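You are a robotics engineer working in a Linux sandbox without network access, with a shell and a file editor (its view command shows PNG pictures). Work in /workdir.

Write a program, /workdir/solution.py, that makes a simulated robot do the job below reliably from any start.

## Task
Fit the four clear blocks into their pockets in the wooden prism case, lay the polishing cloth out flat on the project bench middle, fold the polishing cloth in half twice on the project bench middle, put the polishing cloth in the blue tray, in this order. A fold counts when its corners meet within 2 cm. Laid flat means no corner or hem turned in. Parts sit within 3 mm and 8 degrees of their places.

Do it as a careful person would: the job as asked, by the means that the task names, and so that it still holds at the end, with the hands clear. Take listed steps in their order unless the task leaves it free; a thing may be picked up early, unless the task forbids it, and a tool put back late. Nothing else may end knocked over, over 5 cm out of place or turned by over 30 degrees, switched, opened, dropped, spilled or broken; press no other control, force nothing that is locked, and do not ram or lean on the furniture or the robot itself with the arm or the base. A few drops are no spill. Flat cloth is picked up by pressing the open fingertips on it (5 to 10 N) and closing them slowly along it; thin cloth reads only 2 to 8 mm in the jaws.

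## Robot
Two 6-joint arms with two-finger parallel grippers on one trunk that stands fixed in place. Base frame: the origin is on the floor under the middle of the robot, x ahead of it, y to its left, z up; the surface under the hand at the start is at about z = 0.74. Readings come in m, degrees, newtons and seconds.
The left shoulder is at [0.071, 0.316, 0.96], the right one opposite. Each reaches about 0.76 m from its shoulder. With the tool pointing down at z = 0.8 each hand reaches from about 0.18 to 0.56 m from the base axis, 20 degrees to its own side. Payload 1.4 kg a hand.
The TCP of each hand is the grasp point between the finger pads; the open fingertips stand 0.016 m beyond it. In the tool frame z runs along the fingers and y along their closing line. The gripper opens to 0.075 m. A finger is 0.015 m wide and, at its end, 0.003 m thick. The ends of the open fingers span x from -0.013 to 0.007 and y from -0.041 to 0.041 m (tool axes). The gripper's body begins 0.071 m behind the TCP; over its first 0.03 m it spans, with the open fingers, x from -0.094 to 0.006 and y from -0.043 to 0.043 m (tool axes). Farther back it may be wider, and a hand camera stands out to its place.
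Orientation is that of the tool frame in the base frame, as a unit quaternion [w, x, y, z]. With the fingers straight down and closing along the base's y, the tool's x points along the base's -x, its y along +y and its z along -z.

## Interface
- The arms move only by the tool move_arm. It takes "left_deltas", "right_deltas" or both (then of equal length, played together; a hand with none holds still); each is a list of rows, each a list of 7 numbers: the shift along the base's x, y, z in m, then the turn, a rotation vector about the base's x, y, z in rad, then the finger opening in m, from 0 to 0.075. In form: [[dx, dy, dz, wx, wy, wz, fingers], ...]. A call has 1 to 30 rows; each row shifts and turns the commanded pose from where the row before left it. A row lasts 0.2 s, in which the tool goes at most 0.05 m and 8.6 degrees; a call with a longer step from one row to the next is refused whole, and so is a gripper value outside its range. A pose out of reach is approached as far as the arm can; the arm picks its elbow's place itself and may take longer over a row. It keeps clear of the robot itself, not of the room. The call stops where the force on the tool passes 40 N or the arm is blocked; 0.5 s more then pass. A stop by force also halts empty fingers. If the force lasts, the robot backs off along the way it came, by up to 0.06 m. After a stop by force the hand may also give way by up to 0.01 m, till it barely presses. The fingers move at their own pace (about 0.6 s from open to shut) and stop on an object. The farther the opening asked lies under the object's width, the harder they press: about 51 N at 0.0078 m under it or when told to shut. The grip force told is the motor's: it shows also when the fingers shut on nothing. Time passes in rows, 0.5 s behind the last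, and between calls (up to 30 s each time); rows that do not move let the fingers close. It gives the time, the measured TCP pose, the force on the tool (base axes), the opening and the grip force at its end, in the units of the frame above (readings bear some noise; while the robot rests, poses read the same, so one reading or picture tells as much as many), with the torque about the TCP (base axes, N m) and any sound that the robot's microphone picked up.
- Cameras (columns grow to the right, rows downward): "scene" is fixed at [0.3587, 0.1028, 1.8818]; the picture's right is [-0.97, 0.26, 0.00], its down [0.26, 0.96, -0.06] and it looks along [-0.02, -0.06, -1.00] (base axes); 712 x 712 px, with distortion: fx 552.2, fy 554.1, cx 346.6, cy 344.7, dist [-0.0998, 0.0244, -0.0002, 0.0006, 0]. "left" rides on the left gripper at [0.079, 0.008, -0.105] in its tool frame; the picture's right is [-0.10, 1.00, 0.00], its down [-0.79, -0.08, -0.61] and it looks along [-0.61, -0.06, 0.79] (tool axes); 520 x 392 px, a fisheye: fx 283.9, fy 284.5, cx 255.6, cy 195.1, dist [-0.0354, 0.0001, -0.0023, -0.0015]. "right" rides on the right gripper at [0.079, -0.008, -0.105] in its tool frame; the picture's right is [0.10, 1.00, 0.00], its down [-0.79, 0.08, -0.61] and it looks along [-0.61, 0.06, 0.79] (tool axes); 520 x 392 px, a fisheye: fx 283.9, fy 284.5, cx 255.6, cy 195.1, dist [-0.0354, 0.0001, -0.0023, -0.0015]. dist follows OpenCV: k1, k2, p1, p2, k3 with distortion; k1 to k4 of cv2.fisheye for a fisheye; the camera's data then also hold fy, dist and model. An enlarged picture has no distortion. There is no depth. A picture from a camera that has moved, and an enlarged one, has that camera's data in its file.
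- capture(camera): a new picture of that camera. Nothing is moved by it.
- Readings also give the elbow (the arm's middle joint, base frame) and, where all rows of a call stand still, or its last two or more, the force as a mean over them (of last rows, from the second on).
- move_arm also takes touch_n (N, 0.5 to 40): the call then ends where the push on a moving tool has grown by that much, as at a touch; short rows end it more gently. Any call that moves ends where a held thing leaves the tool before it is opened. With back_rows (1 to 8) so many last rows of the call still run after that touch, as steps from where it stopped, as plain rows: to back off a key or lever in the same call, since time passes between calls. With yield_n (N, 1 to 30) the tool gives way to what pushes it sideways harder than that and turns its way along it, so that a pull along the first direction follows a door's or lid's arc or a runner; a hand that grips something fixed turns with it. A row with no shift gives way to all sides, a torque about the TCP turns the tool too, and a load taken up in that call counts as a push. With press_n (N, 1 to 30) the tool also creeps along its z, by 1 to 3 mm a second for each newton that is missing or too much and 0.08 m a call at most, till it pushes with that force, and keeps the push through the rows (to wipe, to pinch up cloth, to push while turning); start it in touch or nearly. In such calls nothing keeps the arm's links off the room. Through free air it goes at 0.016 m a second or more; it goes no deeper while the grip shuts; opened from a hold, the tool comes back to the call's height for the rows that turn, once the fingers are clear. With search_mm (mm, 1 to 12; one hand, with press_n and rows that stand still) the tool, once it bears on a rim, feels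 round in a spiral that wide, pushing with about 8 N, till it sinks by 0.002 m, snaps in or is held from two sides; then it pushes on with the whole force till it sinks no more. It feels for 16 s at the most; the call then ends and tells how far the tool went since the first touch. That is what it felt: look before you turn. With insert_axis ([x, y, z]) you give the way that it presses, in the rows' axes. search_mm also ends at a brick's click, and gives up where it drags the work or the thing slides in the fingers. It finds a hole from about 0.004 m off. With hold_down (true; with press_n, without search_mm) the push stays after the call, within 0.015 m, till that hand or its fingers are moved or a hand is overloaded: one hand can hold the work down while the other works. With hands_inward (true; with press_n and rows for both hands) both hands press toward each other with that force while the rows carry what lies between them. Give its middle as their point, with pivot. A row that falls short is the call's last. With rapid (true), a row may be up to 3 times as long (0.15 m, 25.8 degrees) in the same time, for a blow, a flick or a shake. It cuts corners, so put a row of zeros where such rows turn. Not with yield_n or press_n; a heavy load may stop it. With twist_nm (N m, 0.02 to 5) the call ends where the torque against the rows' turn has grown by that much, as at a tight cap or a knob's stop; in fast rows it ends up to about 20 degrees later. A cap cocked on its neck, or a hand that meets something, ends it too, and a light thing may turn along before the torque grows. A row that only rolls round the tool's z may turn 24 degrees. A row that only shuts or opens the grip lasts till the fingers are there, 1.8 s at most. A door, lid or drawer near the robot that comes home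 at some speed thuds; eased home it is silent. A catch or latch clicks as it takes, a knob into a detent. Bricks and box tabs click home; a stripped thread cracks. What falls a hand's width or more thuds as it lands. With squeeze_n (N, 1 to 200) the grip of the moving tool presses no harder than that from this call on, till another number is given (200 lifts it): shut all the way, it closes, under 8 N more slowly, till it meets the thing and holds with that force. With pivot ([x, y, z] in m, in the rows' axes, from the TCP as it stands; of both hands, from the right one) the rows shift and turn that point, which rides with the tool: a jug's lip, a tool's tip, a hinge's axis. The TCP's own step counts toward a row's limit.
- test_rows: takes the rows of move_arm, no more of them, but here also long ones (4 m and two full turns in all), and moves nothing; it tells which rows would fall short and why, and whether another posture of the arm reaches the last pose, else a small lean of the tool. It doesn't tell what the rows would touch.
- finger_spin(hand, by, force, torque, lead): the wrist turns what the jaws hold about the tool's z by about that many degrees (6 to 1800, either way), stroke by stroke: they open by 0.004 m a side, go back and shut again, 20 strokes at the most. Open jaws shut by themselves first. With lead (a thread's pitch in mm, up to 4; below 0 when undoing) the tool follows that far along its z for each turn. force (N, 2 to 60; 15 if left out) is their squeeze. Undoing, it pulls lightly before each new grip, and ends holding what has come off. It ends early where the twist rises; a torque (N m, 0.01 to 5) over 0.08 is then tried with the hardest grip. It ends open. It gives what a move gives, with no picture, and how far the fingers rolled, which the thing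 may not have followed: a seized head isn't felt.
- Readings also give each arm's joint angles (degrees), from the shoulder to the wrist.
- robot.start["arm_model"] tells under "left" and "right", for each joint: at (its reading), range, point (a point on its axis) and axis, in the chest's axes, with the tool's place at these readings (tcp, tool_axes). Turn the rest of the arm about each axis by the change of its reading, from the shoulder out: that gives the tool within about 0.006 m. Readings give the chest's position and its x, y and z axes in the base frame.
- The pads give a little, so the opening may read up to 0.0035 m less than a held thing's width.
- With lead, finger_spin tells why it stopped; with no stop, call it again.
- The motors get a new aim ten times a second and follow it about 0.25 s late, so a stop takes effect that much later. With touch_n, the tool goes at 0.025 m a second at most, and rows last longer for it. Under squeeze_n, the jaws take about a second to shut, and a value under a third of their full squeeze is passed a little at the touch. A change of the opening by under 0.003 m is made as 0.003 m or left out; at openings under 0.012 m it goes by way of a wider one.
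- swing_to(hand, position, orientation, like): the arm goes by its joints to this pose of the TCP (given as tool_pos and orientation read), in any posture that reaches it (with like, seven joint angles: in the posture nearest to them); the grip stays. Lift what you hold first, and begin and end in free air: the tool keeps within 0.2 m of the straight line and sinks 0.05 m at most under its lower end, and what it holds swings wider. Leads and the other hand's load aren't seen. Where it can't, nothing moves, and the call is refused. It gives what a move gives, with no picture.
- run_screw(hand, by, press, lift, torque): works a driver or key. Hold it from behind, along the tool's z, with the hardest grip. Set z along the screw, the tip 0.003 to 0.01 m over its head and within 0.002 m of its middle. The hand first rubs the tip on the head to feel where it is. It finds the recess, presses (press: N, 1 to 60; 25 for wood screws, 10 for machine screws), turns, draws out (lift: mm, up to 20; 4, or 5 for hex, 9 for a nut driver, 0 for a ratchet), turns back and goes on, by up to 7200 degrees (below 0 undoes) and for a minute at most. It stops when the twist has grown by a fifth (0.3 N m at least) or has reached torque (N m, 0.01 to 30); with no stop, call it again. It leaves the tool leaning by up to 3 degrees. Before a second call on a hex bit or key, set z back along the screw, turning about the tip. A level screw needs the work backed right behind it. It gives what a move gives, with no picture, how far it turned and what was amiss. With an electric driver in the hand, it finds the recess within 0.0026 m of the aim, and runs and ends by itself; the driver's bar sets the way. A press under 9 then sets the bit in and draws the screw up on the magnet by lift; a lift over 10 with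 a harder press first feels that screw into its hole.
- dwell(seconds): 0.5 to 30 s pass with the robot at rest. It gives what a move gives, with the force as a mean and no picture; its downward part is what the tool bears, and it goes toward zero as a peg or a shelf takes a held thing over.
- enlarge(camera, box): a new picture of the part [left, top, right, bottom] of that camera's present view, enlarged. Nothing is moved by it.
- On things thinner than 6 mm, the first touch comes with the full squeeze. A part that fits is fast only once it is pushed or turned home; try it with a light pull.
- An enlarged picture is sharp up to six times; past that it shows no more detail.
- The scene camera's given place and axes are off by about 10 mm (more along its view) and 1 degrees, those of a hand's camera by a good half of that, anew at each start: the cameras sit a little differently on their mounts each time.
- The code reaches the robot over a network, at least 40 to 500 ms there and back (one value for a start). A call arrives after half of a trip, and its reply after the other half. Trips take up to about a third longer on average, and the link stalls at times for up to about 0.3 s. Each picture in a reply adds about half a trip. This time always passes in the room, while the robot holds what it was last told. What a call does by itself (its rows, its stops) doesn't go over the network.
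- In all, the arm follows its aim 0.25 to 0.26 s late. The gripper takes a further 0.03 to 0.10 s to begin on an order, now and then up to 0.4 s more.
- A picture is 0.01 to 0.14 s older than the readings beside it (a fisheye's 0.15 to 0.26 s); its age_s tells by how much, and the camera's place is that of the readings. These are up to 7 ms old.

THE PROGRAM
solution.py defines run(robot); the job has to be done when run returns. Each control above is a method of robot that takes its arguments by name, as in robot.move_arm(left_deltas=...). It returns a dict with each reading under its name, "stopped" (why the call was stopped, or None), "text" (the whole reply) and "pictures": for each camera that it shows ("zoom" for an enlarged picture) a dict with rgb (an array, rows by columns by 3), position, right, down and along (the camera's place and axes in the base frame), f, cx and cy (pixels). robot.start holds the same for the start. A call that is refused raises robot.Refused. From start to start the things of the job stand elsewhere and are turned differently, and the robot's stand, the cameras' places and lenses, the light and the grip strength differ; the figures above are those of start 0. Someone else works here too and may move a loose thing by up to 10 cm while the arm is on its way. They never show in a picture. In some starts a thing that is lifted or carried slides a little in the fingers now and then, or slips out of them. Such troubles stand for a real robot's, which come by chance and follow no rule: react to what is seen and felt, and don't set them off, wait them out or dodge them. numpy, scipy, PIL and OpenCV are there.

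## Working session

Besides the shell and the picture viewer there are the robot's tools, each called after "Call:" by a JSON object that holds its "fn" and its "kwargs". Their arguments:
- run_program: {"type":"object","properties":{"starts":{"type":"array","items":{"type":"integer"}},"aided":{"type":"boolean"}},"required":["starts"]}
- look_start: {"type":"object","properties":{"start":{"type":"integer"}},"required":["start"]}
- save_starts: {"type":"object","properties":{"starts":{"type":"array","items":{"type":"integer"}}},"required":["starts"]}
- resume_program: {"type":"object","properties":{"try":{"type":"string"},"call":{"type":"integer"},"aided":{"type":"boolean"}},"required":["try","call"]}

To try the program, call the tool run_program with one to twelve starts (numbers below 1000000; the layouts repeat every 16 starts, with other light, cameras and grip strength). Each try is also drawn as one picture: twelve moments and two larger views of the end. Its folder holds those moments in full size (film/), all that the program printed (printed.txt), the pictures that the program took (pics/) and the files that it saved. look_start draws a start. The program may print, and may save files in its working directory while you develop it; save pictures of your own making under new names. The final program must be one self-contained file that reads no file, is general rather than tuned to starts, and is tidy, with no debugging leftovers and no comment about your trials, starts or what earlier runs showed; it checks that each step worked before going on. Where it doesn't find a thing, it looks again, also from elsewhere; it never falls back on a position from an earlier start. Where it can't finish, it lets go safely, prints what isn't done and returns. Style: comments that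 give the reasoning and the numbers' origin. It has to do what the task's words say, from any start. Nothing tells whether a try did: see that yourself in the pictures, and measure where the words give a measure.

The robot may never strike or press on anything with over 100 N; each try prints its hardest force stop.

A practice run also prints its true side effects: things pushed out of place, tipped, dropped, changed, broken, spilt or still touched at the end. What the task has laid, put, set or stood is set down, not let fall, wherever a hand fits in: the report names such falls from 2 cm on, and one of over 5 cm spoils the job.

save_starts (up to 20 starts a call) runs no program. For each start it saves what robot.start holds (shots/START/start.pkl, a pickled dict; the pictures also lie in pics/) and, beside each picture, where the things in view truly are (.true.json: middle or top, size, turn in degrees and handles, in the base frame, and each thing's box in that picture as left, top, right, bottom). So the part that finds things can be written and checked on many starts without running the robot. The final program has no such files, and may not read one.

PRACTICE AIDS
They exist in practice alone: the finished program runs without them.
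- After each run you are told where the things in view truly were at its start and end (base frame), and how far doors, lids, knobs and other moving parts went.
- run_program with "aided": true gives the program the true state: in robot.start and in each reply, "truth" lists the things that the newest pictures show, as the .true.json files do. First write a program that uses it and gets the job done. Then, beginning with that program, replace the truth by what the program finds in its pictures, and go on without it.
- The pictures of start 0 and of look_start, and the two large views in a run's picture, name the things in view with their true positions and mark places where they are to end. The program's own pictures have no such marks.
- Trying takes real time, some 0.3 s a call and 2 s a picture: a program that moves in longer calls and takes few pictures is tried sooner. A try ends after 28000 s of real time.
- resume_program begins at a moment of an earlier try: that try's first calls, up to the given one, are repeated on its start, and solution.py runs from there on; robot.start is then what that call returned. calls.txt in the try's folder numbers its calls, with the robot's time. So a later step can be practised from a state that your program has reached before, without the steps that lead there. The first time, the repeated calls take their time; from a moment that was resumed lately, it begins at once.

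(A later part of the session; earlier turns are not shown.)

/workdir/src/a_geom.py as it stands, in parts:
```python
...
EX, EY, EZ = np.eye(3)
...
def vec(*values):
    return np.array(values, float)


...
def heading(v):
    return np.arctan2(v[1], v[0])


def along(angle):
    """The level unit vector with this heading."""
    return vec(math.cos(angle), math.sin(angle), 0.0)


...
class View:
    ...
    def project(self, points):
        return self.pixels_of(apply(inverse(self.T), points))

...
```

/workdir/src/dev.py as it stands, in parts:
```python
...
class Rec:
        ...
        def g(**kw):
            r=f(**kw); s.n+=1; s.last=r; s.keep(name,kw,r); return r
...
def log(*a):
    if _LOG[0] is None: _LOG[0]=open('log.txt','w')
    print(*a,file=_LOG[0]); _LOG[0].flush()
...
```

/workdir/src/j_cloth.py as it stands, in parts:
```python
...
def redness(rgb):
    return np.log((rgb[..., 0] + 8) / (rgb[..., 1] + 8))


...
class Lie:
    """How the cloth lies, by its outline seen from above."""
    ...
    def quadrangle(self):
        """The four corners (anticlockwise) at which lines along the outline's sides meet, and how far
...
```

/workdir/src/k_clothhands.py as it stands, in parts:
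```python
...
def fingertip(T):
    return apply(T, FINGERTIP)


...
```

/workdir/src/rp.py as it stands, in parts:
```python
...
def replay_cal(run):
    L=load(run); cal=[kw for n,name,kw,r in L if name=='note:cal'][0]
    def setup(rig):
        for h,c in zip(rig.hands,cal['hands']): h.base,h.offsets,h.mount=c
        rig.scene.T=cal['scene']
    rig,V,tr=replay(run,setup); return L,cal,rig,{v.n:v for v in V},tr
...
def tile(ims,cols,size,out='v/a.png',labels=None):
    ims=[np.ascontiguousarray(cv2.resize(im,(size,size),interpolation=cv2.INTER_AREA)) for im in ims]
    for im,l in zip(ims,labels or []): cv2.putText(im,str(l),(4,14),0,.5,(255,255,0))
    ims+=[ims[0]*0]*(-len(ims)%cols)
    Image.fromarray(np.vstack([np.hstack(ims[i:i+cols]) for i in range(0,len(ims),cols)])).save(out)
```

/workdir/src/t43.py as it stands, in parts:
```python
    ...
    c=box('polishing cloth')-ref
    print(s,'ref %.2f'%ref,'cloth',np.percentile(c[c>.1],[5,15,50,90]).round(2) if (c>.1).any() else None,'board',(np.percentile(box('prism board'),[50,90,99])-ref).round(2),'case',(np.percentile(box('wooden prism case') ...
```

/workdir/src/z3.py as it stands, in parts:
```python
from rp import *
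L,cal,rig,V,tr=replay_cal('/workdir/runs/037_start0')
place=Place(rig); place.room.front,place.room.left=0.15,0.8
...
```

```bash
cd /workdir; cat src/e_room.py src/g_plan.py src/h_setup.py; cat both.sh mk.sh; cat src/cm.py; cat runs/038*/log.txt
```

```text
# ---------------------------------------------------------------------------
# Keeping clear of the room
# ---------------------------------------------------------------------------

class Room:
    """The bench, the wall at its left end, and what stands on the bench, as prisms by name."""

    def __init__(self, front, left):
        self.front, self.left = front, left
        self.things = {}

    def clearance(self, points, ignore=(), bench=True):
        """How far the nearest of the points stays from all that (3 cm counts as far)."""
        shelf = np.maximum(self.front + 0.48 - points[:, 0], BENCH_Z + 0.51 - points[:, 2]).min()
        least = min(0.03, shelf, self.left - 0.01 - points[:, 1].max(), points[:, 2].min() - BENCH_Z if bench else 1)
        low, high = points.min(0) - 0.03, points.max(0) + 0.03
        for name, (prism, T) in self.things.items():
            if name not in ignore and np.all(np.abs(T[:2, 3] - (low + high)[:2] / 2) < (high - low)[:2] / 2 + prism.radius):
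                least = min(least, prism.distance(apply(inverse(T), points)).min())
        return least

    def within(self, name, point):
        """How far a point lies inside a thing's outline, seen from above (below 0: outside)."""
        if name not in self.things:
            return -1.0
        prism, T = self.things[name]
        return -outside_by(prism.outline, apply(inverse(T), point))

    def body_clearance(self, hand, T):
        """The same for the hand's body and camera, and for the wrist, which is 9 cm thick."""
        frames = link_frames(hand.joints(T))
        wrist = np.array([apply(frames[2], JOINT_POINTS[3]), apply(frames[3], JOINT_POINTS[4])]) * vec(1, hand.sign, 1)
        return self.clearance(np.r_[apply(T, HAND_BODY), wrist + 0.045 * EY, wrist - 0.045 * EZ])

    def in_free_air(self, T):
        """Whether the whole hand is a hand's width over the bench, and off the wall."""
        points = apply(T, np.concatenate([HAND_BODY] + fingers_at(OPEN)))
        return points[:, 2].min() > BENCH_Z + 0.095 and points[:, 1].max() < self.left - 0.04


def resting_pose(hand, inward=False):
    """Close to the trunk, where the arm hides nothing in the bench's middle and is out of the other's
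    way. Turned inward, the left arm uncovers the board too."""
    side = -hand.sign if inward else hand.sign
    return pose(tool_axes(side * (75 if side < 0 else 55) * DEG), (0.13, hand.shoulder[1] + side * 0.21, 0.98))


def free_way(room, hand, A, B):
    """A way through free air from A to B: direct if that is clear, else by way of a high pose
    in front of the shoulder."""
    for stops in ([B], [pose(tool_axes(-20 * DEG), hand.shoulder + vec(0.28, -0.08, 0)), B]):
        way = []
        for T in stops:
            way += sweep(hand, way[-1] if way else A, T)
        lowest = min(apply(T, HAND_BODY)[:, 2].min() for T in (A, B))
        farthest = max(apply(T, HAND_BODY)[:, 1].max() for T in (A, B))
        points = np.concatenate([apply(T, HAND_BODY) for T in way])
        if (points[:, 2].min() > min(lowest - 0.01, BENCH_Z + 0.095)
                and points[:, 1].max() < max(farthest + 0.003, room.left - 0.04)):
            break
    return eased(A, way)


def viewpoints_round(room, hand, target, distances):
    """Tool poses in free air from which the hand's camera sees the target."""
    poses = []
    for facing in heading(target - hand.shoulder) + np.arange(-100, 101, 25) * DEG:
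        for lean in vec(-35, -15, 5, 25) * DEG:
            for roll in vec(-15, 0, 15) * DEG:
                for distance in distances:
                    T = viewpoint(hand, target, distance, tool_axes(facing, lean) @ turn(EX * roll))
                    if room.in_free_air(T) and hand.reaches(T, margin=5 * DEG):
                        poses.append(T)
    return poses


# ---------------------------------------------------------------------------
# Planning how to take a block and where to put it
# ---------------------------------------------------------------------------

PAD = vec(0.0004, 0, 0.009)     # the middle of the pad's last 14 mm (tool axes)
EVEN_LEAN = 18 * DEG            # at this lean the wedge of a finger stands symmetric
CARRY_HEIGHT = 0.046            # over the blocks on the board, and low enough for a slip to do no harm
# A seated block stands 11 mm deep in the foam; the fingertips keep 2.5 mm over that.
TIP_LEVEL = -BLOCK_HEIGHT / 2 + 0.0135

# For each block: the heading of a closing line, a point on it midway between the jaws, the width
# there, and a cost for how poorly it holds. The half-round's corners come last.
JAW_LINES = {
    "triangle": [(a, along(a) * 0.0075, 0.045, 0.0) for a in vec(90, 210, 330) * DEG],
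    "half-round": [(90 * DEG, EY * 0.002, 0.028, 0.0), (0.0, EY * -0.0105, 0.056, 4.0)],
    "oblong": [(90 * DEG, np.zeros(3), 0.028, 0.0), (0.0, np.zeros(3), 0.056, 0.3)],
    "round": [(a, np.zeros(3), 0.0373, 0.0) for a in np.arange(11.25, 180, 22.5) * DEG],
}

Grasp = namedtuple("Grasp", "tool width cost seats")    # tool: in the block's frame; seats: leaves its foot free
Move = namedtuple("Move", "cost grasp opening goal seats")


@functools.cache
def grasps_for(name):
    """All ways to hold a block. The jaws may turn to any angle about their closing line."""
    # Each line: its direction, middle, width and cost, and a direction in which the fingertips are to
    # end at a given level.
    lines = [(along(angle), middle, width, cost, EZ, TIP_LEVEL) for angle, middle, width, cost in JAW_LINES[name]]
    # To turn over a block that lies on its side: by its ends at half height, or by its two bases.
    if name == "half-round":
        lines.append((EX, np.zeros(3), 0.056, 2.0, EY, -0.0108))
    else:
        lines += [(axis, middle, width, cost + 0.5, None, None) for axis, middle, width, cost, _, _ in lines]
    lines.append((EZ, np.zeros(3), BLOCK_HEIGHT, 3.0, None, None))
    grasps = []
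    for axis, middle, width, cost, up, level in lines:
        for y, angle in itertools.product((axis, -axis), np.arange(0, 360, 6) * DEG):
            z = turn(y * angle) @ (EX if axis is EZ else -EZ)
            R = np.array([np.cross(y, z), y, z]).T
            tool = pose(R, middle - R @ PAD)
            if up is not None:
                tool = shifted(tool, up * (level - (apply(tool, FINGER[:4]) @ up).min()))
            if up is None or z @ up < -0.65:
                grasps.append(Grasp(tool, width, cost, up is EZ))
    return grasps


def way_out(T):
    """Upward, as nearly as that keeps the jaws in the planes of what they straddle."""
    return unit(EZ - T[:3, 1] * T[2, 1])


def lowest_of(name, T):
    return apply(T, BLOCKS[name].corners)[:, 2].min()


def pose_cost(room, hand, T, opening, ignore):
    """How awkward it is to come down to the tool pose T with this opening; infinite if it can't be."""
    if T[2, 2] > -0.45:
        return math.inf
    above = shifted(T, way_out(T) * 0.04)
    slack = min(spare(hand.joints(T)), spare(hand.joints(above)))
    if slack < 2 * DEG:
        return math.inf
    fingers = finger_points(opening)
    tips = room.clearance(apply(T, fingers), ignore)
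    if tips < 0.0003:
        return math.inf
    tips = min(tips + 0.004, room.clearance(apply(between(T, above, 0.3), fingers), ignore))
    body = room.body_clearance(hand, T)
    if tips < 0.001 or body < 0.005 or self_clearance(hand.joints(T)) < 0:
        return math.inf
    lean = math.atan2(-T[2, 0], -T[2, 2])
    return (((lean - EVEN_LEAN / 2) / (25 * DEG)) ** 2 + max(0, 1 - slack / (15 * DEG)) * 1.5
            + max(0, 1 - body / 0.025) * 2 + max(0, 1 - tips / 0.004) + (T[2, 1] / 0.5) ** 2)


class Planner:
    """Chooses moves for one block, given where everything is now."""

    def __init__(self, room, hand, name):
        self.room, self.hand, self.name, self.known = room, hand, name, {}

    def cost(self, T, opening):
        key = (np.round(T[:3] * 2000).astype(int).tobytes(), round(opening, 4))
            self.known[key] = pose_cost(self.room, self.hand, T, opening, (self.name,))

    def picks(self, block, grasps):
        """(cost, grasp, opening) for the grasps that can take the block where it lies; the jaws
        come down 8 mm wide of it on each side, or 4 mm where it is tight."""
        found = []
        for grasp in grasps:
            for extra, surcharge in ((0.016, 0.0), (0.008, 1.0)):
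                cost = self.cost(block @ grasp.tool, grasp.width + extra)
                if cost < math.inf:
                    found.append((cost + grasp.cost + surcharge, grasp, grasp.width + extra))
                    break
        return sorted(found, key=lambda pick: pick[0])

    def seatings(self, grasp, pocket):
        """(cost, the block's pose) for each way round in which this grasp can seat it."""
        count = SYMMETRY[self.name]
        goals = [pocket @ pose(turn(EZ * 2 * math.pi * i / count)) for i in range(count)]
        costs = [(self.cost(goal @ grasp.tool, grasp.width + 0.006), goal) for goal in goals]
        return [(cost, goal) for cost, goal in costs if cost < math.inf]

    def roll_cost(self, A, B):
        return abs(self.hand.joints(A)[5] - self.hand.joints(B)[5]) / (180 * DEG)

    def direct_moves(self, block, pocket):
        grasps = [grasp for grasp in grasps_for(self.name) if grasp.seats]
        return sorted((Move(cost + seating + self.roll_cost(block @ grasp.tool, goal @ grasp.tool), grasp, opening, goal, True)
                       for cost, grasp, opening in self.picks(block, grasps)
                       for seating, goal in self.seatings(grasp, pocket)), key=lambda move: move.cost)

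    def free_spots(self, near):
        """Level places for a block, well clear of all else and in easy reach, on the board or the bench."""
        room, spots = self.room, []
        for x, y in itertools.product(np.arange(room.front + 0.06, room.front + 0.42, 0.02), np.arange(0.15, room.left - 0.1, 0.02)):
            on_board = room.within("board", vec(x, y, 0)) > 0.03
            spot = vec(x, y, BENCH_Z + BOARD_HEIGHT * on_board)
            ring = at_height(np.r_[arc(0.035, 0, 315, 7), [[0, 0]]], 0.005) + spot
            space = room.clearance(ring, (self.name, "board") if on_board else (self.name,), bench=False)
            if space > 0.012:
                reach = np.linalg.norm(spot[:2] - self.hand.shoulder[:2])
                spots.append((((reach - 0.38) / 0.1) ** 2 + np.linalg.norm(spot - near) * 3 + (0.03 - space) * 60, spot))
        chosen = []
        for cost, spot in sorted(spots, key=lambda item: item[0]):
            if len(chosen) < 5 and all(np.linalg.norm(spot - other) > 0.06 for _, other in chosen):
                chosen.append((cost, spot))
        return chosen

    def seating_grasps(self, pocket):
        """(cost, grasp) for the grasps that can seat the block, the best first."""
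        return sorted(((min(cost for cost, _ in found) + grasp.cost, grasp) for grasp in grasps_for(self.name)
                       if grasp.seats for found in [self.seatings(grasp, pocket)] if found), key=lambda item: item[0])

    def detours(self, block, pocket, picks):
        """Moves that lay the block flat somewhere from where another grasp can seat it. A block that
        is turned over may be let go on its edge up to 30 degrees short: it then settles by itself."""
        seating = self.seating_grasps(pocket)[:12]
        tilts = [np.eye(3)]
        if block[2, 2] < 0.7:
            down = block[:3, :3].T @ -EZ
            tilts += [turn(unit(np.cross(down, -EZ)) * angle) for angle in vec(10, 20, 30) * DEG]
        moves = []
        for (spot_cost, spot), yaw in itertools.product(self.free_spots(block[:3, 3]), np.arange(0, 360, 30) * DEG):
            flat = level_pose(spot[0], spot[1], spot[2] + BLOCK_HEIGHT / 2, yaw)
            onward = min((cost + self.cost(flat @ grasp.tool, grasp.width + 0.016) for cost, grasp in seating), default=math.inf)
            for tilt, flip in itertools.product(tilts if onward < math.inf else [], (0, 1) if len(tilts) > 1 else (0,)):
                turned = turn(EY * math.pi * flip)
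                goal = pose(flat[:3, :3] @ (turned @ tilt.T if flip else tilt), flat[:3, 3])
                goal = raised(goal, spot[2] - lowest_of(self.name, goal))
                for cost, grasp, opening in picks:
                    cost += self.cost(goal @ grasp.tool, grasp.width + 0.008) + (1 - tilt[2, 2]) * 12
                    if cost < math.inf:
                        cost += self.roll_cost(block @ grasp.tool, goal @ grasp.tool)
                        moves.append(Move(cost + onward + spot_cost + 1, grasp, opening, goal, False))
        return sorted(moves, key=lambda move: move.cost)

    def moves(self, block, pocket):
        """The moves that bring the block nearer to its pocket, the best first."""
        moves = self.direct_moves(block, pocket)
        if not moves or moves[0].cost > 4.5:
            picks = self.picks(block, grasps_for(self.name))
            moves += self.detours(block, pocket, picks[:40] if block[2, 2] < 0.7 else picks[:8])
        return sorted(moves, key=lambda move: move.cost)


# ---------------------------------------------------------------------------
# Getting to know the place
# ---------------------------------------------------------------------------

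CASE = CaseShape()
CLOTH_RED = 0.21      # the cloth's redness is 0.43 over the bench's, the sheen on its folds' 0.25, the board's 0.13
THING_NAMES = {CASE: "case", TRAY: "tray", BOARD: "board"}


def blobs_in(mask, least, step):
    """The mask's separate parts of at least this area (m2), the largest first."""
    labels, count = ndimage.label(mask)
    areas = np.bincount(labels.ravel())[1:] * step ** 2
    return [labels == i + 1 for i in np.argsort(-areas) if areas[i] >= least]


def hull_of(points):
    """The anticlockwise convex outline of level points, without its finest corners."""
    hull = cv2.convexHull(np.asarray(points[:, :2], np.float32))
    return cv2.approxPolyDP(hull, 0.002, True)[:, 0].astype(float)


class Place:
    """The robot at its bench: travel through free air, and what the scene camera tells."""

    def __init__(self, rig):
        self.rig = rig
        front, left = find_bench_corner(rig.scene)
        self.room = Room(front, left - 0.04)        # before calibration the wall may be 4 cm nearer

    def travel(self, hand, T, grip=None):
        """Takes a hand to T through free air; says whether it got there."""
        way = free_way(self.room, hand, hand.aim, T)
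        return self.rig.play({hand: way}, None if grip is None else {hand: grip}) is None

    def park(self, board_in_view=False):
        """Takes both hands to their resting poses, the right one first if the left is to turn inward."""
        goals = {hand: resting_pose(hand, board_in_view and hand is self.rig.left) for hand in self.rig.hands[::-1]}
        for attempt in range(3):
            ways = {hand: free_way(self.room, hand, hand.aim, T) for hand, T in goals.items()
                    if np.linalg.norm(gap(hand.aim, T)[:3]) > 0.03}
            if attempt or board_in_view:
                for hand, way in ways.items():
                    self.rig.play({hand: way})
            elif ways:
                self.rig.play(ways)

    def bench_map(self, view, z=BENCH_Z + 0.02):
        """The bench within the arms' reach, as a map, with its log colours less the bare bench's."""
        room = self.room
        plan = Plan(view, (room.front - 0.04, room.left - 1.2), (room.front + 0.66, room.left), 0.002, z)
        logs = np.log(cv2.GaussianBlur(plan.rgb, (0, 0), 1) + 8)
        plan.bare = np.median(logs[plan.seen & (plan.xy[..., 0] > room.front + 0.03)], 0)
        plan.logs = logs - plan.bare
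        return plan

    def find(self, shape, view=None):
        """The case, tray or board by the scene camera: its pose and an enlarged view, or None."""
        view, room = view or self.rig.look(), self.room
        yaws = np.arange(0, {CASE: 360, TRAY: 90, BOARD: 180}[shape], 6) * DEG
        roughs = search_for(view, shape, (room.front - 0.08, room.left - 1.25), (room.front + 0.66, room.left + 0.04), yaws)
        T = max((fit_shape(shape, rough, [view], (0.01, 0.006, 0.004), LEVEL) for rough in roughs[:3]), key=lambda fit: fit[1])[0]
        zoom = self.rig.look(None, ball(T[:3, 3], shape.radius + 0.025))
        T, share = sight(zoom, shape, T, 0.02)
        log('find', THING_NAMES[shape], T[:3, 3], yaw_of(T) / DEG, share)
        return (T, zoom) if share > 0.4 else None

    def enter(self, shape, T):
        """Notes where the case, tray or board stands."""
        T = level_pose(*T[:2, 3], BENCH_Z, yaw_of(T))
        self.room.things[THING_NAMES[shape]] = (CASE.box if shape is CASE else shape, T)
        return T

    def pose_of(self, shape):
        return self.room.things[THING_NAMES[shape]][1]

    def study(self, shape, visits):
        """Sightings of a thing for the calibration; `visits` lists (hand, how many views, from how far).
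        They are taken again if the thing was moved meanwhile."""
        found = self.find(shape) or self.find(shape)
        for _ in range(3):
            if not found:
                break
            T, view = found
            sightings = [(None, view, shape, inverse(view.T) @ T)]
            T = self.enter(shape, T)
            for hand, count, distances in visits:
                poses = viewpoints_round(self.room, hand, T[:3, 3], distances)
                for outlook in spread_out(hand, poses, count) if poses else []:
                    self.travel(hand, outlook)
                    view = self.rig.look(hand)
                    seen, share = sight(view, shape, T, 0.06)
                    if share > 0.6:
                        sightings.append((hand, view, shape, inverse(view.T) @ seen))
                self.park()
            found = self.find(shape)
            if found and np.linalg.norm((found[0] - T)[:2, 3]) < 0.003:
                return sightings
        raise Trouble(f"the {THING_NAMES[shape]} can't be made out")

    def get_ready(self):
        rig, sightings = self.rig, []
        self.park()
        for shape, visits in ((TRAY, [(rig.right, 6, (0.3, 0.38)), (rig.left, 3, (0.32, 0.42))]),
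                              (CASE, [(rig.left, 7, (0.24, 0.3))])):
            sightings += self.study(shape, visits)
            things = {shape: self.pose_of(shape) for _, _, shape, _ in sightings}
            errors = calibrate(rig, things, sightings)
            log('calibrated', len(sightings), (errors * 1e3).round(1))
            for thing, T in things.items():
                self.enter(thing, T)
            self.room.front, self.room.left = find_bench_corner(rig.look())

    def survey(self):
        """With the arms out of the way, notes all that stands on the bench. Gives the bench's map."""
        self.park(board_in_view=True)
        view, things = self.rig.look(), self.room.things
        for shape, name in THING_NAMES.items():
            if name in things and fit_shape(shape, things[name][1], [view], (0.003,), LEVEL * 1e-4)[1] > 0.55:
                continue        # it is where it was
            found = self.find(shape, view)
            if found:
                self.enter(shape, found[0])
        plan = self.bench_map(view)
        red, green, blue = plan.logs.transpose(2, 0, 1)
        plan.taken = plan.covered(apply(self.pose_of(TRAY), at_height(widened(TRAY.outline, 0.006), 0)))
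        case = plan.covered(apply(self.pose_of(CASE), at_height(widened(CASE.box.outline, 0.006), 0)))
        # The cloth is far redder than the bench, and the shirt beside the wall far bluer.
        for name, mask, height in (("cloth", red - green > CLOTH_RED, 0.075), ("shirt", blue - red > 0.55, 0.09)):
            things.pop(name, None)
            for blob in blobs_in(ndimage.binary_opening(mask & ~plan.taken & ~case, iterations=2), 0.002, plan.step)[:1]:
                outline = hull_of(plan.xy[blob])
                things[name] = Prism(outline - outline.mean(0), 0, height), level_pose(*outline.mean(0), BENCH_Z, 0)
                plan.taken |= ndimage.binary_dilation(plan.covered(outline), iterations=5)
        return plan
#!/bin/bash
# both.sh run start : lies on top, hand views below -> v/b.png
cd /workdir/src; COLS=${HC:-4} K=${K:-1} CROP=${CROP:-90,0,430,250} python3 hm.py $1_start$2; SIZE=${SIZE:-450} python3 cm.py $1 $2; python3 -c "
from PIL import Image; import numpy as np
a,b=[np.array(Image.open('../v/'+f)) for f in ('a.png','b.png')]; w=max(a.shape[1],b.shape[1])
Image.fromarray(np.vstack([np.pad(x,((0,0),(0,w-x.shape[1]),(0,0))) for x in (a,b)])).save('../v/b.png')"
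#!/bin/bash
# mk.sh eN 'python line' : library + eNb.py + line
cd /workdir; (cat src/$1b.py; echo "$2") > src/$1.py; ./build.sh $1
# cloth montage: python3 cm.py run starts... -> rows of the 'lie' views as maps (x up, y left) with true corners
from rp import *
def lie_image(v,low,high,C=None,G=None,size=0.56,step=0.0012):
    c=(low+high)/2; plan=Plan(v,c-size/2,c+size/2,step,BENCH_Z+0.002); im=np.ascontiguousarray((plan.rgb*plan.seen[...,None]).astype(np.uint8).transpose(1,0,2)[::-1,::-1])
    def px(p): u=(np.asarray(p[:2])-plan.low)/step; return (int(im.shape[1]-1-u[1]),int(im.shape[0]-1-u[0]))
    for i,p in enumerate(C if C is not None else []): cv2.circle(im,px(p),7,(0,255,0),1); cv2.putText(im,str(i),(px(p)[0]+8,px(p)[1]),0,.45,(0,120,0))
    for T in G or []:
        p=apply(T,vec(.003,0,TIP)); cv2.line(im,px(p+T[:3,1]*.015),px(p-T[:3,1]*.015),(0,0,255),2)
    return im
def lies_of(run):
    L,cal,rig,V,tr=replay_cal(run); out=[]
    for n,name,kw,r in L:
        if name=='note:lie': v=V[n]; out.append([v,kw['low'],kw['high'],np.array(v.truth['polishing cloth']['own_corners']) if 'polishing cloth' in v.truth else None,[],kw['tag']+f' #{n}'])
        if name=='note:pair' and out: out[-1][4]=out[-1][4]+list(kw['G'])
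    return out
if __name__=='__main__':
    run=sys.argv[1]; ims=[]; labels=[]; rows=[]
    skip=int(os.environ.get('SKIP',0)); size=int(os.environ.get('SIZE',380))
    for s in sys.argv[2:]: rows.append([(lie_image(*o[:5]),f's{s} {o[5]}') for o in lies_of(f'/workdir/runs/{run}_start{s}')][skip:])
    cols=min(int(os.environ.get('COLS',5)),max(map(len,rows)))
    for r in rows:
        r=r+[(np.zeros((9,9,3),np.uint8),'')]*(-len(r)%cols if not os.environ.get('PACK') else 0); ims+=[a for a,b in r]; labels+=[b for a,b in r]
    tile(ims,cols,size,'/workdir/v/a.png',labels)
4 == fold1 share 0.52 quad [176. 356. 173. 350.] flaw 6 open 0.5 top 0.756 mid [0.486 0.008] d01,23,12,03,02,13 [  6.  11. 350. 353. 353. 350.] 
    5 before op [0.0397, 0.0398] 0-1 [3, 6, 0] 3-2 [0, 11, 2] 1-2 [350, 7, 0] d01,23,12,03,02,13 [  6.  11. 350. 353. 353. 350.]
   9 right shut [-2.4 -1.9 -0.6 -1.8 -0.1 -0.7] F [-0.88 -0.46 22.32] 0.0061 9.1 [114.  26.]
   9 left shut [-6.7  5.3 -5.8  1.8  1.6  1.1] F [-1.26  1.55 24.32] 0.0064 32.0 [-64.  37.]
   up [0.0025, 0.0024]
    11 up op [0.0024, 0.0025] 0-1 [3, 5, 0] 3-2 [2, 9, 2] 1-2 [293, -6, 0] d01,23,12,03,02,13 [  6.   9. 293. 294. 297. 291.]
     spare [-12, 49] None
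    14 hang op [0.0024, 0.0025] 0-1 [0, 1, 7] 3-2 [-17, 14, -5] 1-2 [3, -4, -22] d01,23,12,03,02,13 [ 7. 22. 23. 28. 16. 32.]
     spare [-12, 41] None
    17 drag 0.290 0.175 op [0.0024, 0.0024] 0-1 [2, 9, 10] 3-2 [-14, 13, -5] 1-2 [3, -13, -18] d01,23,12,03,02,13 [14. 20. 22. 26. 10. 34.]
     spare [22, 41] None
    19 drag 0.250 0.145 op [0.0024, 0.0024] 0-1 [0, 7, 0] 3-2 [-10, 9, -6] 1-2 [24, -15, -6] d01,23,12,03,02,13 [ 7. 15. 29. 38. 25. 41.]
     spare [48, 42] None
    21 drag 0.190 0.120 op [0.0024, 0.0024] 0-1 [-2, 4, 0] 3-2 [-7, 10, -11] 1-2 [25, -9, -11] d01,23,12,03,02,13 [ 4. 16. 29. 34. 26. 38.]
     spare [55, 38] None
    23 drag 0.120 0.085 op [0.0024, 0.0023] 0-1 [-5, 4, 1] 3-2 [-3, 9, -9] 1-2 [26, -9, -9] d01,23,12,03,02,13 [ 6. 13. 29. 28. 23. 35.]
     spare [41, 10] None
    25 drag 0.020 0.020 op [0.0024, 0.0023] 0-1 [-7, 6, 1] 3-2 [0, 6, -7] 1-2 [25, -12, -7] d01,23,12,03,02,13 [ 9.  9. 29. 22. 20. 31.]
     spare [38, 7] None
    27 drag 0.000 0.008 op [0.0024, 0.0023] 0-1 [-8, 8, 1] 3-2 [1, 5, -4] 1-2 [23, -12, -4] d01,23,12,03,02,13 [11.  6. 27. 17. 16. 28.]
34 == fold2 share 0.27 quad [177. 179. 178. 185.] flaw 12 open 0.26 top 0.763 mid [0.489 0.005] d01,23,12,03,02,13 [13.  5. 27. 16. 16. 28.] C [[5, 0, -1], [13, 10, -1], [-10, -4, 2], [-9, -8, -1]] 
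    35 done op [0.0264, 0.0261] 0-1 [-8, 10, 0] 3-2 [1, 4, -3] 1-2 [23, -13, -3] d01,23,12,03,02,13 [13.  5. 27. 16. 16. 28.]
end 35 280.307904958725
```

```bash
cd /workdir/src; cat rp.py; cat > z4.py <<'EOF'
from rp import *
for run in sys.argv[1:]:
    L,cal,rig,V,tr=replay_cal(f'/workdir/runs/{run}_start0'); G=None; print(run)
    for n,name,kw,r in L:
        if name=='note:pair':
            G=kw['G']; P=np.array([fingertip(T) for T in G]); ang=heading(P[1]-P[0]); R=np.array([along(ang-math.pi/2),along(ang),EZ]); o=P.mean(0); print(' span',np.linalg.norm(P[1]-P[0]).round(3))
        if G is not None and n in V and n<16:
            t=V[n].truth.get('polishing cloth')
            if t: print('  ',n,name,kw.get('camera'),((np.array(t['own_corners'])-o)@R.T*1e3).round().astype(int).tolist(),t['top_z'])
        if name=='note:lie' and G is None: C0=np.array(V[n].truth['polishing cloth']['own_corners'])
        if name=='note:pair': print('   before',((C0-o)@R.T*1e3).round().astype(int).tolist())
print(t)
EOF
python3 z4.py 036 037 038
```

```text
import sys,json,time,glob; sys.path.insert(0,'/workdir/src'); from load import *
for f in sorted(glob.glob('/workdir/src/[a-z]_*.py'))+['/workdir/src/dev.py']: exec(compile(open(f).read(),f,'exec'))
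class Fake: pass
def replay(run,setup=None):
    L=load(run); rb=Fake(); st=dict(L[0][3]); st['pictures']={c:pic(p) for c,p in st['pictures'].items()}; rb.start=st
    rig=Rig(rb); out=[]; truth={t['name']:t for t in st.get('truth',[])}; what=None
    if setup: setup(rig)
    for n,name,kw,r in L[1:]:
        if name=='note:target': what=kw['what']
        if 'left_tool_pos' in r: rig.note(r)
        truth.update({t['name']:t for t in r.get('truth',[])})
        if name in('capture','enlarge'):
            p=pic(list(r['pictures'].values())[0]); h={'left':rig.left,'right':rig.right}.get(kw['camera'])
            v=h.own_view(p) if h else View(p)
            if not h: v.T=rig.scene.T
            v.what=what; what=None; v.n=n; v.hand=h; v.truth=dict(truth); v.file=p['file']; out.append(v)
    return rig,out,truth
def tpose(t): return level_pose(*t['centre'][:2],BENCH_Z,t['yaw']*DEG)
NAMES={'triangle':'triangular prism','half-round':'half-round block','oblong':'oblong block','round':'round block'}
def replay6(s):
    C=pickle.load(open('/workdir/v/cal6.pkl','rb'))[s]
    def setup(rig):
        for h,c in zip(rig.hands,C[0]): h.base,h.offsets,h.mount=c
        rig.scene.T=C[1]
    return replay(f'/workdir/runs/006_start{s}',setup)+(C,)
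def replay_cal(run):
    L=load(run); cal=[kw for n,name,kw,r in L if name=='note:cal'][0]
    def setup(rig):
        for h,c in zip(rig.hands,cal['hands']): h.base,h.offsets,h.mount=c
        rig.scene.T=cal['scene']
    rig,V,tr=replay(run,setup); return L,cal,rig,{v.n:v for v in V},tr
def draw(v,shape,T,k=1):
    im=cv2.resize(v.rgb,None,fx=k,fy=k,interpolation=cv2.INTER_CUBIC)
    p,_,_=shape.edges(apply(inverse(T),v.T[:3,3]))
    for u in v.project(apply(T,p)): cv2.circle(im,tuple(np.round((u+.5)*k-.5).astype(int)),1,(255,0,0),-1)
    return im
def tile(ims,cols,size,out='v/a.png',labels=None):
    ims=[np.ascontiguousarray(cv2.resize(im,(size,size),interpolation=cv2.INTER_AREA)) for im in ims]
    for im,l in zip(ims,labels or []): cv2.putText(im,str(l),(4,14),0,.5,(255,255,0))
    ims+=[ims[0]*0]*(-len(ims)%cols)
    Image.fromarray(np.vstack([np.hstack(ims[i:i+cols]) for i in range(0,len(ims),cols)])).save(out)
036
 span 0.141
   5 note:pair None [[167, -81, 1], [165, -75, 1], [-186, -68, 1], [-185, -79, 3]] 0.756
   before [[167, -81, 1], [165, -75, 1], [-186, -68, 1], [-185, -79, 3]]
   11 capture right [[149, -80, 1], [147, -75, 1], [-158, -76, 1], [-155, -85, 4]] 0.772
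   12 capture left [[149, -80, 1], [147, -75, 1], [-158, -76, 1], [-155, -85, 4]] 0.772
   14 capture right [[17, -79, 19], [15, -71, 16], [-8, -71, 23], [-27, -82, 30]] 0.933
   15 capture left [[14, -79, 19], [11, -73, 16], [-5, -72, 23], [-24, -83, 29]] 0.933
037
 span 0.141
   5 note:pair None [[167, -81, 1], [165, -75, 1], [-186, -68, 1], [-185, -79, 3]] 0.756
   before [[167, -81, 1], [165, -75, 1], [-186, -68, 1], [-185, -79, 3]]
   11 capture right [[140, -87, 1], [141, -79, 1], [-159, -77, 1], [-156, -86, 2]] 0.767
   12 capture left [[140, -87, 1], [141, -79, 1], [-159, -77, 1], [-156, -86, 2]] 0.767
   14 capture right [[-2, -75, 13], [-1, -63, 12], [-1, -66, 25], [-24, -78, 24]] 0.932
   15 capture left [[-2, -75, 13], [-1, -64, 12], [-4, -65, 24], [-20, -77, 24]] 0.932
038
 span 0.141
   5 note:pair None [[167, -81, 1], [165, -75, 1], [-186, -68, 1], [-185, -79, 3]] 0.756
   before [[167, -81, 1], [165, -75, 1], [-186, -68, 1], [-185, -79, 3]]
   11 capture right [[148, -82, 1], [145, -78, 1], [-149, -84, 1], [-146, -93, 3]] 0.771
   12 capture left [[148, -82, 1], [145, -78, 1], [-148, -84, 1], [-146, -93, 3]] 0.771
   14 capture right [[22, -64, 15], [23, -63, 8], [20, -67, 30], [3, -81, 25]] 0.935
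   15 capture left [[19, -64, 15], [18, -63, 8], [15, -67, 29], [-3, -80, 25]] 0.935
{'name': 'polishing cloth', 'centre': [0.46, 0.081, 0.845], 'corners': [[0.489, 0.001, 0.793], [0.507, 0.012, 0.9], [0.51, 0.155, 0.784], [0.407, 0.156, 0.783]], 'top_z': 0.935, 'own_corners': [[0.506, 0.031, 0.755], [0.505, 0.032, 0.748], [0.504, 0.027, 0.769], [0.493, 0.007, 0.765]], 'lies_open': 0.08}
```

```bash
cd /workdir/src; cat d_calib.py; cat > z5.py <<'EOF'
from rp import *
for run in sys.argv[1:]:
    L,cal,rig,V,tr=replay_cal(f'/workdir/runs/{run}'); print(run)
    for n,name,kw,r in L:
        if name=='note:lie':
            v=V[n]; t=v.truth['polishing cloth']
            if t['lies_open']>0.9 or kw['tag'].startswith('fold'):
                lie=Lie(v,kw['low']-0.015,kw['high']+0.015); q,flaw=lie.quadrangle(); C=np.array(t['own_corners'])[:,:2]
                print('  ',n,kw['tag'],t['lies_open'],((q[cdist(C,q).argmin(1)]-C)*1e3).round().astype(int).tolist(),C.mean(0).round(2))
EOF
python3 z5.py 038_start0 012_start0 020_start0 $(cd ../runs; ls -d 035_*) 2>&1 | tail -40; grep -h "shut\|up \[" ../runs/03[67]*/log.txt
```

```text
# ---------------------------------------------------------------------------
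# Calibration. The joints' zeros and the cameras' mounts are off anew at each start; the hands
# look at the case and the tray from all round, and what explains all pictures is taken as true.
# ---------------------------------------------------------------------------

# The camera sees freely from the tool's z axis to the fingertips; this is the middle of that field.
FREE_SIGHT = vec(-math.sin(20 * DEG), 0, math.cos(20 * DEG))


def viewpoint(hand, target, distance, axes):
    """The tool pose with these axes whose camera has the target in its free field."""
    return pose(axes, target - axes @ (FREE_SIGHT * distance + hand.mount[:3, 3]))


def ball(middle, radius):
    return middle[:3] + radius * np.r_[np.eye(3), -np.eye(3)]


def spread_out(hand, poses, count):
    """Those of the poses that differ most in the joints, in an order that is quick to go through."""
    joints = np.array([hand.joints(T) for T in poses]) * vec(1, 1, 1, 1, 1.5, 0.6)
    chosen = [np.linalg.norm(joints - np.median(joints, 0), axis=1).argmin()]
    while len(chosen) < min(count, len(poses)):
        chosen.append(np.linalg.norm(joints[:, None] - joints[chosen], axis=2).min(1).argmax())
    return [poses[i] for i in sorted(chosen, key=lambda i: joints[i, 5])]


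def sight(view, shape, T, doubt):
    """Finds the case or the tray in a view, within `doubt` (m) of T. Gives its pose and the share
    of its edges that were found; the share is 0 where it isn't there."""
    reach = shape.radius + doubt
    yaws = yaw_of(T) + np.arange(-9, 9.1, 3) * DEG
    fits = [fit_shape(shape, rough, [view], (0.016, 0.012, 0.008, 0.005, 0.003, 0.0015), vec(0.03, 0.03, 0.02, 0.06, 0.06, 0.2))
            for rough in search_for(view, shape, T[:2, 3] - reach, T[:2, 3] + reach, yaws, (0.95, 1, 1.05))[:2]]
    return max(fits, key=lambda fit: fit[1], default=(T, 0.0))


def calibrate(rig, things, sightings):
    """`things` maps shapes to their poses on the bench. A sighting is (hand or None, view, shape,
    the shape's pose in that camera). Sets the arms' offsets, the mounts, the scene camera and the
    things' poses; gives what is left of each sighting's error, in m."""
    shapes = list(things)
    # How far each unknown is expected to be off: an arm's joint zeros, its camera's mount and its
    # base; the scene camera; the things. Arms of this kind lean back by 1 degree at the base and
    # sag forward by as much at the shoulder.
    arm = np.r_[vec(0.6, 0.5, 0.7, 2, 2, 2) * DEG, [0.004] * 3, [0.5 * DEG] * 3, 0.007, 0.003, 0.002, 0.2 * DEG, 0.3 * DEG]
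    spreads = np.r_[arm, arm, 0.01, 0.01, 0.02, [DEG] * 3, [0.1, 0.1, 0.2] * len(shapes)]

    def unpack(x):
        x = x * spreads
        arms = {hand: (nudged(pose(None, hand.shoulder), np.r_[part[12:16], part[16] - DEG, 0]) @ pose(None, -hand.shoulder),
                       part[:6] + vec(0, 1, 0.5, 0, 0, 0) * DEG, nudged(hand.drawn_mount, part[6:12]))
                for hand, part in zip(rig.hands, x[:34].reshape(2, 17))}
        places = {shape: level_pose(*(things[shape][:2, 3] + step[:2]), BENCH_Z, yaw_of(things[shape]) + step[2])
                  for shape, step in zip(shapes, x[40:].reshape(-1, 3))}
        return arms, nudged(rig.scene.given, x[34:40]), places

    def misses(x):
        """For each sighting, how far the shape's corners lie across the camera's rays to them."""
        arms, scene, places = unpack(x)
        result = []
        for hand, view, shape, seen in sightings:
            camera = scene
            if hand:
                base, offsets, mount = arms[hand]
                camera = base @ forward(hand.side, view.links + offsets) @ mount
            corners = at_height(rectangle(shape.radius, shape.radius), 0.02)
            rays = apply(seen, corners)
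            result.append(np.cross(apply(inverse(camera) @ places[shape], corners), rays)
                          / np.linalg.norm(rays, axis=1, keepdims=True))
        return np.array(result)

    x, trust = np.zeros(len(spreads)), np.ones(len(sightings))
    for _ in range(3):      # the gears' play leaves about 0.4 mm; sightings far beyond that lose their say
        x = least_squares(lambda x: np.r_[x, (misses(x) * trust[:, None, None]).ravel() / 0.0004], x, max_nfev=3).x
        errors = np.linalg.norm(misses(x), axis=2).mean(1)
        trust = 1 / (1 + (errors / max(0.001, 2 * np.median(errors))) ** 2)
    arms, rig.scene.T, places = unpack(x)
    for hand in rig.hands:
        q = hand.joints(hand.aim)
        hand.base, hand.offsets, hand.mount = arms[hand]
        hand.aim = hand.pose_at(q)
    things.update(places)
    return errors
038_start0
   4 fold1 0.5 [[13, -3], [18, -7], [14, -13], [9, -3]] [0.49 0.01]
   34 fold2 0.26 [[18, -6], [10, -16], [33, -2], [32, 2]] [0.49 0.  ]
012_start0
   79 r3 0.94 [[12, 2], [0, 3], [-1, -3], [9, 0]] [0.47 0.09]
   97 fold1 0.44 [[-40, 22], [-13, 7], [-20, 3], [-37, -19]] [0.3  0.11]
   110 fold2 0.27 [[-56, -12], [20, 59], [-12, -21], [-26, -44]] [ 0.28 -0.02]
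020_start0
   4 flat 0.94 [[12, 2], [0, 3], [-1, -3], [10, 0]] [0.47 0.09]
   21 fold1 0.5 [[13, -3], [18, -7], [15, -13], [10, -3]] [0.49 0.01]
   37 fold2 0.26 [[21, -4], [9, -16], [14, -17], [36, 3]] [ 0.48 -0.  ]
035_start0
   100 r6 0.92 [[-5, 36], [1, 11], [13, -20], [3, 0]] [0.46 0.09]
035_start1
   104 r6 0.94 [[-9, 2], [17, -17], [-12, 16], [-10, -1]] [0.44 0.22]
035_start10
035_start12
   89 r4 0.92 [[6, 2], [-15, 14], [1, -17], [55, -38]] [0.44 0.18]
   119 r6 0.94 [[9, 4], [-4, 9], [5, -13], [32, -32]] [0.44 0.18]
035_start13
035_start2
   122 r7 0.95 [[2, 3], [3, -5], [-1, 6], [2, 8]] [0.44 0.21]
   137 fold1 0.47 [[9, -4], [-7, -14], [10, -15], [27, 8]] [0.42 0.12]
   154 fold2 0.26 [[13, -8], [19, -7], [11, -23], [34, 12]] [0.5  0.14]
035_start3
035_start4
035_start5
   110 r6 0.91 [[-3, -3], [20, 2], [-4, 6], [-23, -17]] [0.47 0.1 ]
   137 r8 0.97 [[4, -3], [11, -2], [5, 2], [-1, 7]] [0.46 0.09]
   151 fold1 0.5 [[7, -6], [2, -15], [5, -2], [9, -5]] [0.49 0.01]
   171 fold2 0.27 [[44, -52], [57, -22], [19, 3], [13, -22]] [0.52 0.06]
035_start6
035_start7
035_start9
   9 right shut [-4.  -2.  -0.3 -1.7  0.4 -0.5] F [-0.71 -0.34 22.46] 0.006 9.9 [114.  26.]
   9 left shut [-6.3  5.3 -5.4  1.8  1.5  1.1] F [-1.38  1.85 24.46] 0.0081 5.3 [-64.  37.]
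   up [0.0026, 0.0021]
   9 right shut [-3.1 -2.2 -3.  -1.6  0.1 -0.3] F [ 0.21  0.16 22.62] 0.0079 7.5 [114.  26.]
   9 left shut [-6.7  5.2 -4.9  1.7  1.8  1.3] F [-1.15  1.71 25.27] 0.0074 8.2 [-64.  37.]
   up [0.003, 0.0022]
```

```bash
cd /workdir/src; cat > z6.py <<'EOF'
from rp import *
for run in sys.argv[1:]:
    L,cal,rig,V,tr=replay_cal(f'/workdir/runs/{run}'); 
    f=[l.strip() for l in open(f'/workdir/runs/{run}/log.txt') if l.startswith('find')][:3]
    t0={t['name']:t for t in L[0][3]['truth']}
    print(run,f,[(k,t['centre'][:2]) for k,t in t0.items() if 'tray' in k or 'prism case' in k])
EOF
python3 z6.py 035_start0 035_start1 035_start2 035_start5 035_start12
```

```text
Traceback (most recent call last):
  File "/workdir/src/z6.py", line 6, in <module>
    print(run,f,[(k,t['centre'][:2]) for k,t in t0.items() if 'tray' in k or 'prism case' in k])
                    ~^^^^^^^^^^
KeyError: 'centre'
```

```bash
cd /workdir/src; sed -i "s/(k,t\['centre'\]\[:2\])/(k,t.get('centre',t.get('top',t)))/" z6.py; python3 z6.py 035_start0 035_start1 035_start2 035_start5 035_start12 | cut -c1-700
```

```text
035_start0 ['find case [0.618  0.3792 0.7448] 171.92473478576207 0.9621621621621622', 'find tray [ 0.4591 -0.2401  0.7408] -6.576165824072387 0.9576923076923077', 'find board [0.3796 0.441  0.7398] 89.73700055395479 0.9285714285714286'] [('wooden prism case', [0.608, 0.378, 0.75]), ('cloth tray', [0.451, -0.242, 0.744]), ('blue tray', [0.451, -0.242, 0.752])]
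035_start1 ['find case [0.4486 0.5615 0.7412] -87.95131480972101 0.8256130790190735', 'find tray [ 0.3203 -0.1127  0.7415] 79.66758615132888 0.7', 'find board [0.2632 0.5418 0.7359] 87.43236171817104 0.8273809523809523'] [('wooden prism case', [0.455, 0.56, 0.75]), ('cloth tray', [0.323, -0.115, 0.744]), ('blue tray', [0.323, -0.115, 0.752])]
035_start2 ['find case [0.5312 0.6782 0.7346] -105.28265205065523 0.6846361185983828', 'find tray [ 0.42   -0.1397  0.7378] -0.18653057121572403 0.9120879120879121', 'find board [0.3052 0.5427 0.7298] 97.16575355384921 0.8975903614457831'] [('wooden prism case', [0.528, 0.671, 0.75]), ('cloth tray', [0.411, -0.144, 0.744]), ('blue tray', [0.411, -0.144, 0.752])]
035_start5 ['find case [0.5734 0.3961 0.7445] -80.07602792694237 0.896', 'find tray [ 0.4315 -0.1553  0.741 ] 84.59679643162089 0.8692307692307693', 'find board [0.3716 0.4452 0.732 ] 90.26744186303777 0.8214285714285714'] [('wooden prism case', [0.569, 0.393, 0.75]), ('cloth tray', [0.425, -0.159, 0.744]), ('blue tray', [0.425, -0.159, 0.752])]
035_start12 ['find case [0.5225 0.4893 0.7429] 67.04044477573275 0.8689839572192514', 'find tray [ 0.3763 -0.0115  0.7414] 0.22737283291799681 0.8730769230769231', 'find board [0.3267 0.5859 0.7356] 89.64681611304039 0.8690476190476191'] [('wooden prism case', [0.515, 0.494, 0.75]), ('cloth tray', [0.371, -0.008, 0.744]), ('blue tray', [0.371, -0.008, 0.752])]
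```

```bash
cd /workdir/src; cat > z7.py <<'EOF'
from rp import *
ims=[];lab=[]
for run,tag in (('035_start2','fold1'),('035_start2','fold2'),('035_start5','fold2'),('036_start0','fold2'),('037_start0','fold2'),('038_start0','fold2')):
    L,cal,rig,V,tr=replay_cal(f'/workdir/runs/{run}')
    for n,name,kw,r in L:
        if name=='note:lie' and kw['tag']==tag:
            v=V[n]; im=v.rgb.astype(float); g=im[...,0]; m=redness(im)>0.35
            lo,hi=np.percentile(g[m],[1,99.7]); o=np.clip((g-lo)/(hi-lo),0,1)*255; o=np.ascontiguousarray(np.dstack([o]*3).astype(np.uint8))
            for i,u in enumerate(v.project(np.array(v.truth['polishing cloth']['own_corners'])+{'0':vec(.009,.002,0),'2':vec(.008,.005,0),'5':vec(.006,.003,0)}[run[-1]])): cv2.circle(o,tuple(int(x) for x in u),3,[(255,0,0),(0,255,0),(0,128,255),(255,255,0)][i],-1)
            ims.append(o); lab.append(run+tag+str(v.rgb.shape))
tile(ims,3,520,'/workdir/v/a.png',lab)
EOF
python3 z7.py
```

```text
(no output)
```

View /workdir/v/a.png

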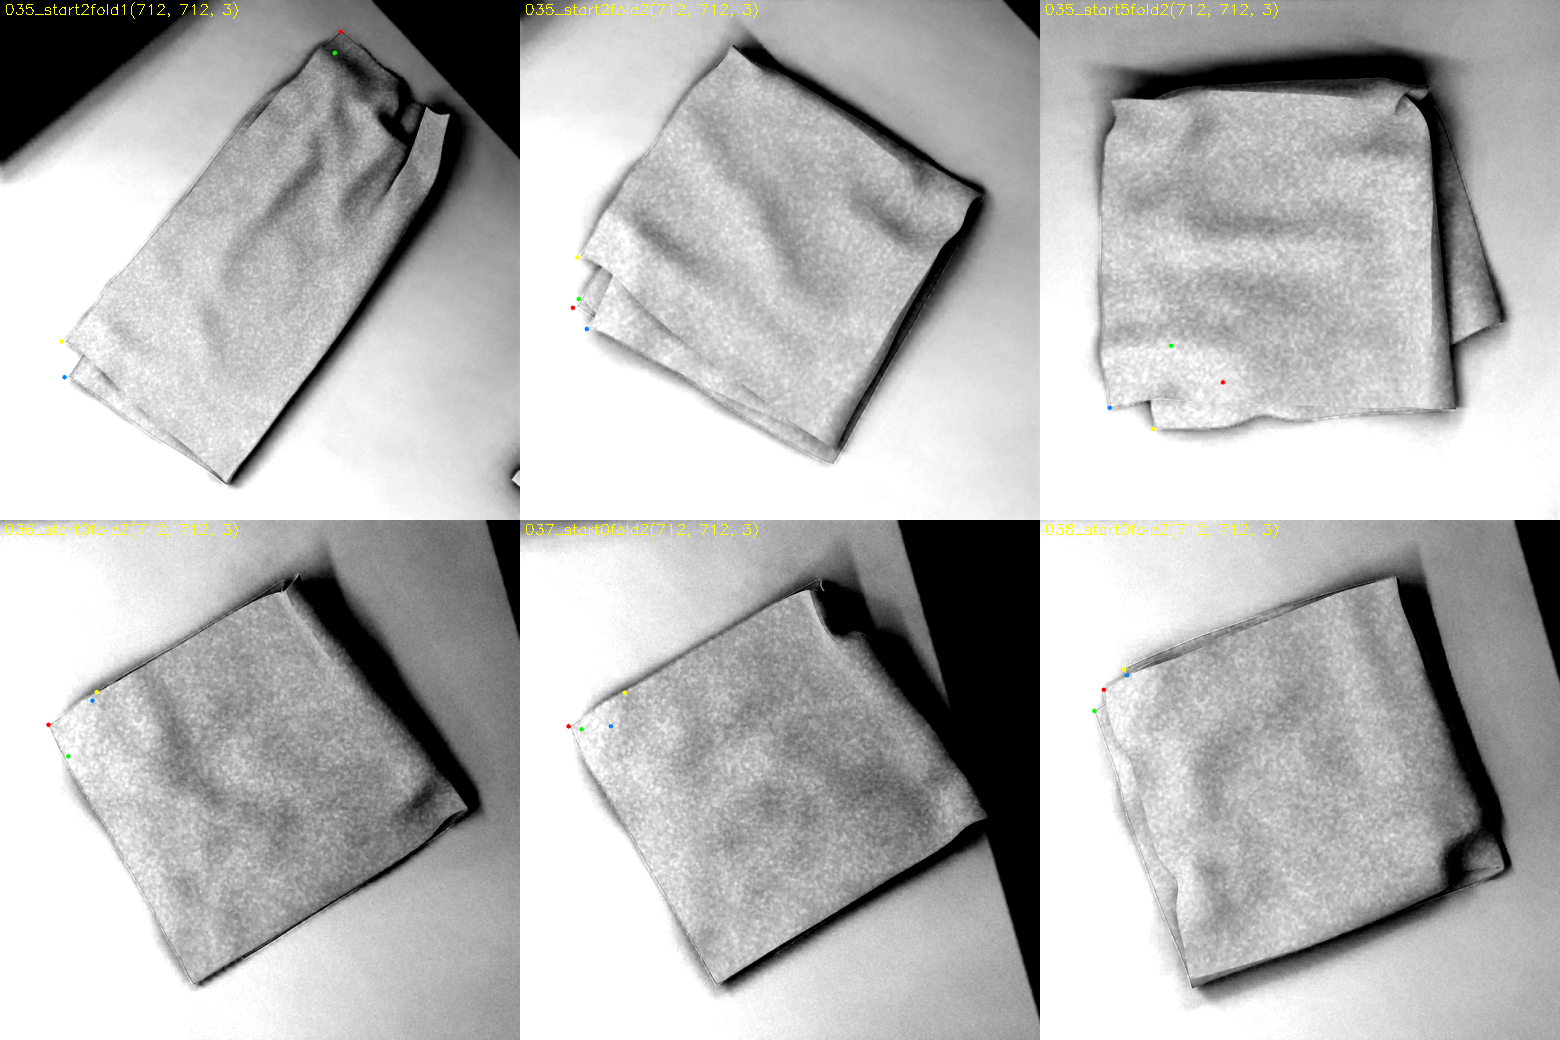

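```bash
cd /workdir/src; COLS=9 SIZE=220 python3 cm.py 035 0 1 3 4 6 9 12
```

```text
(no output)
```

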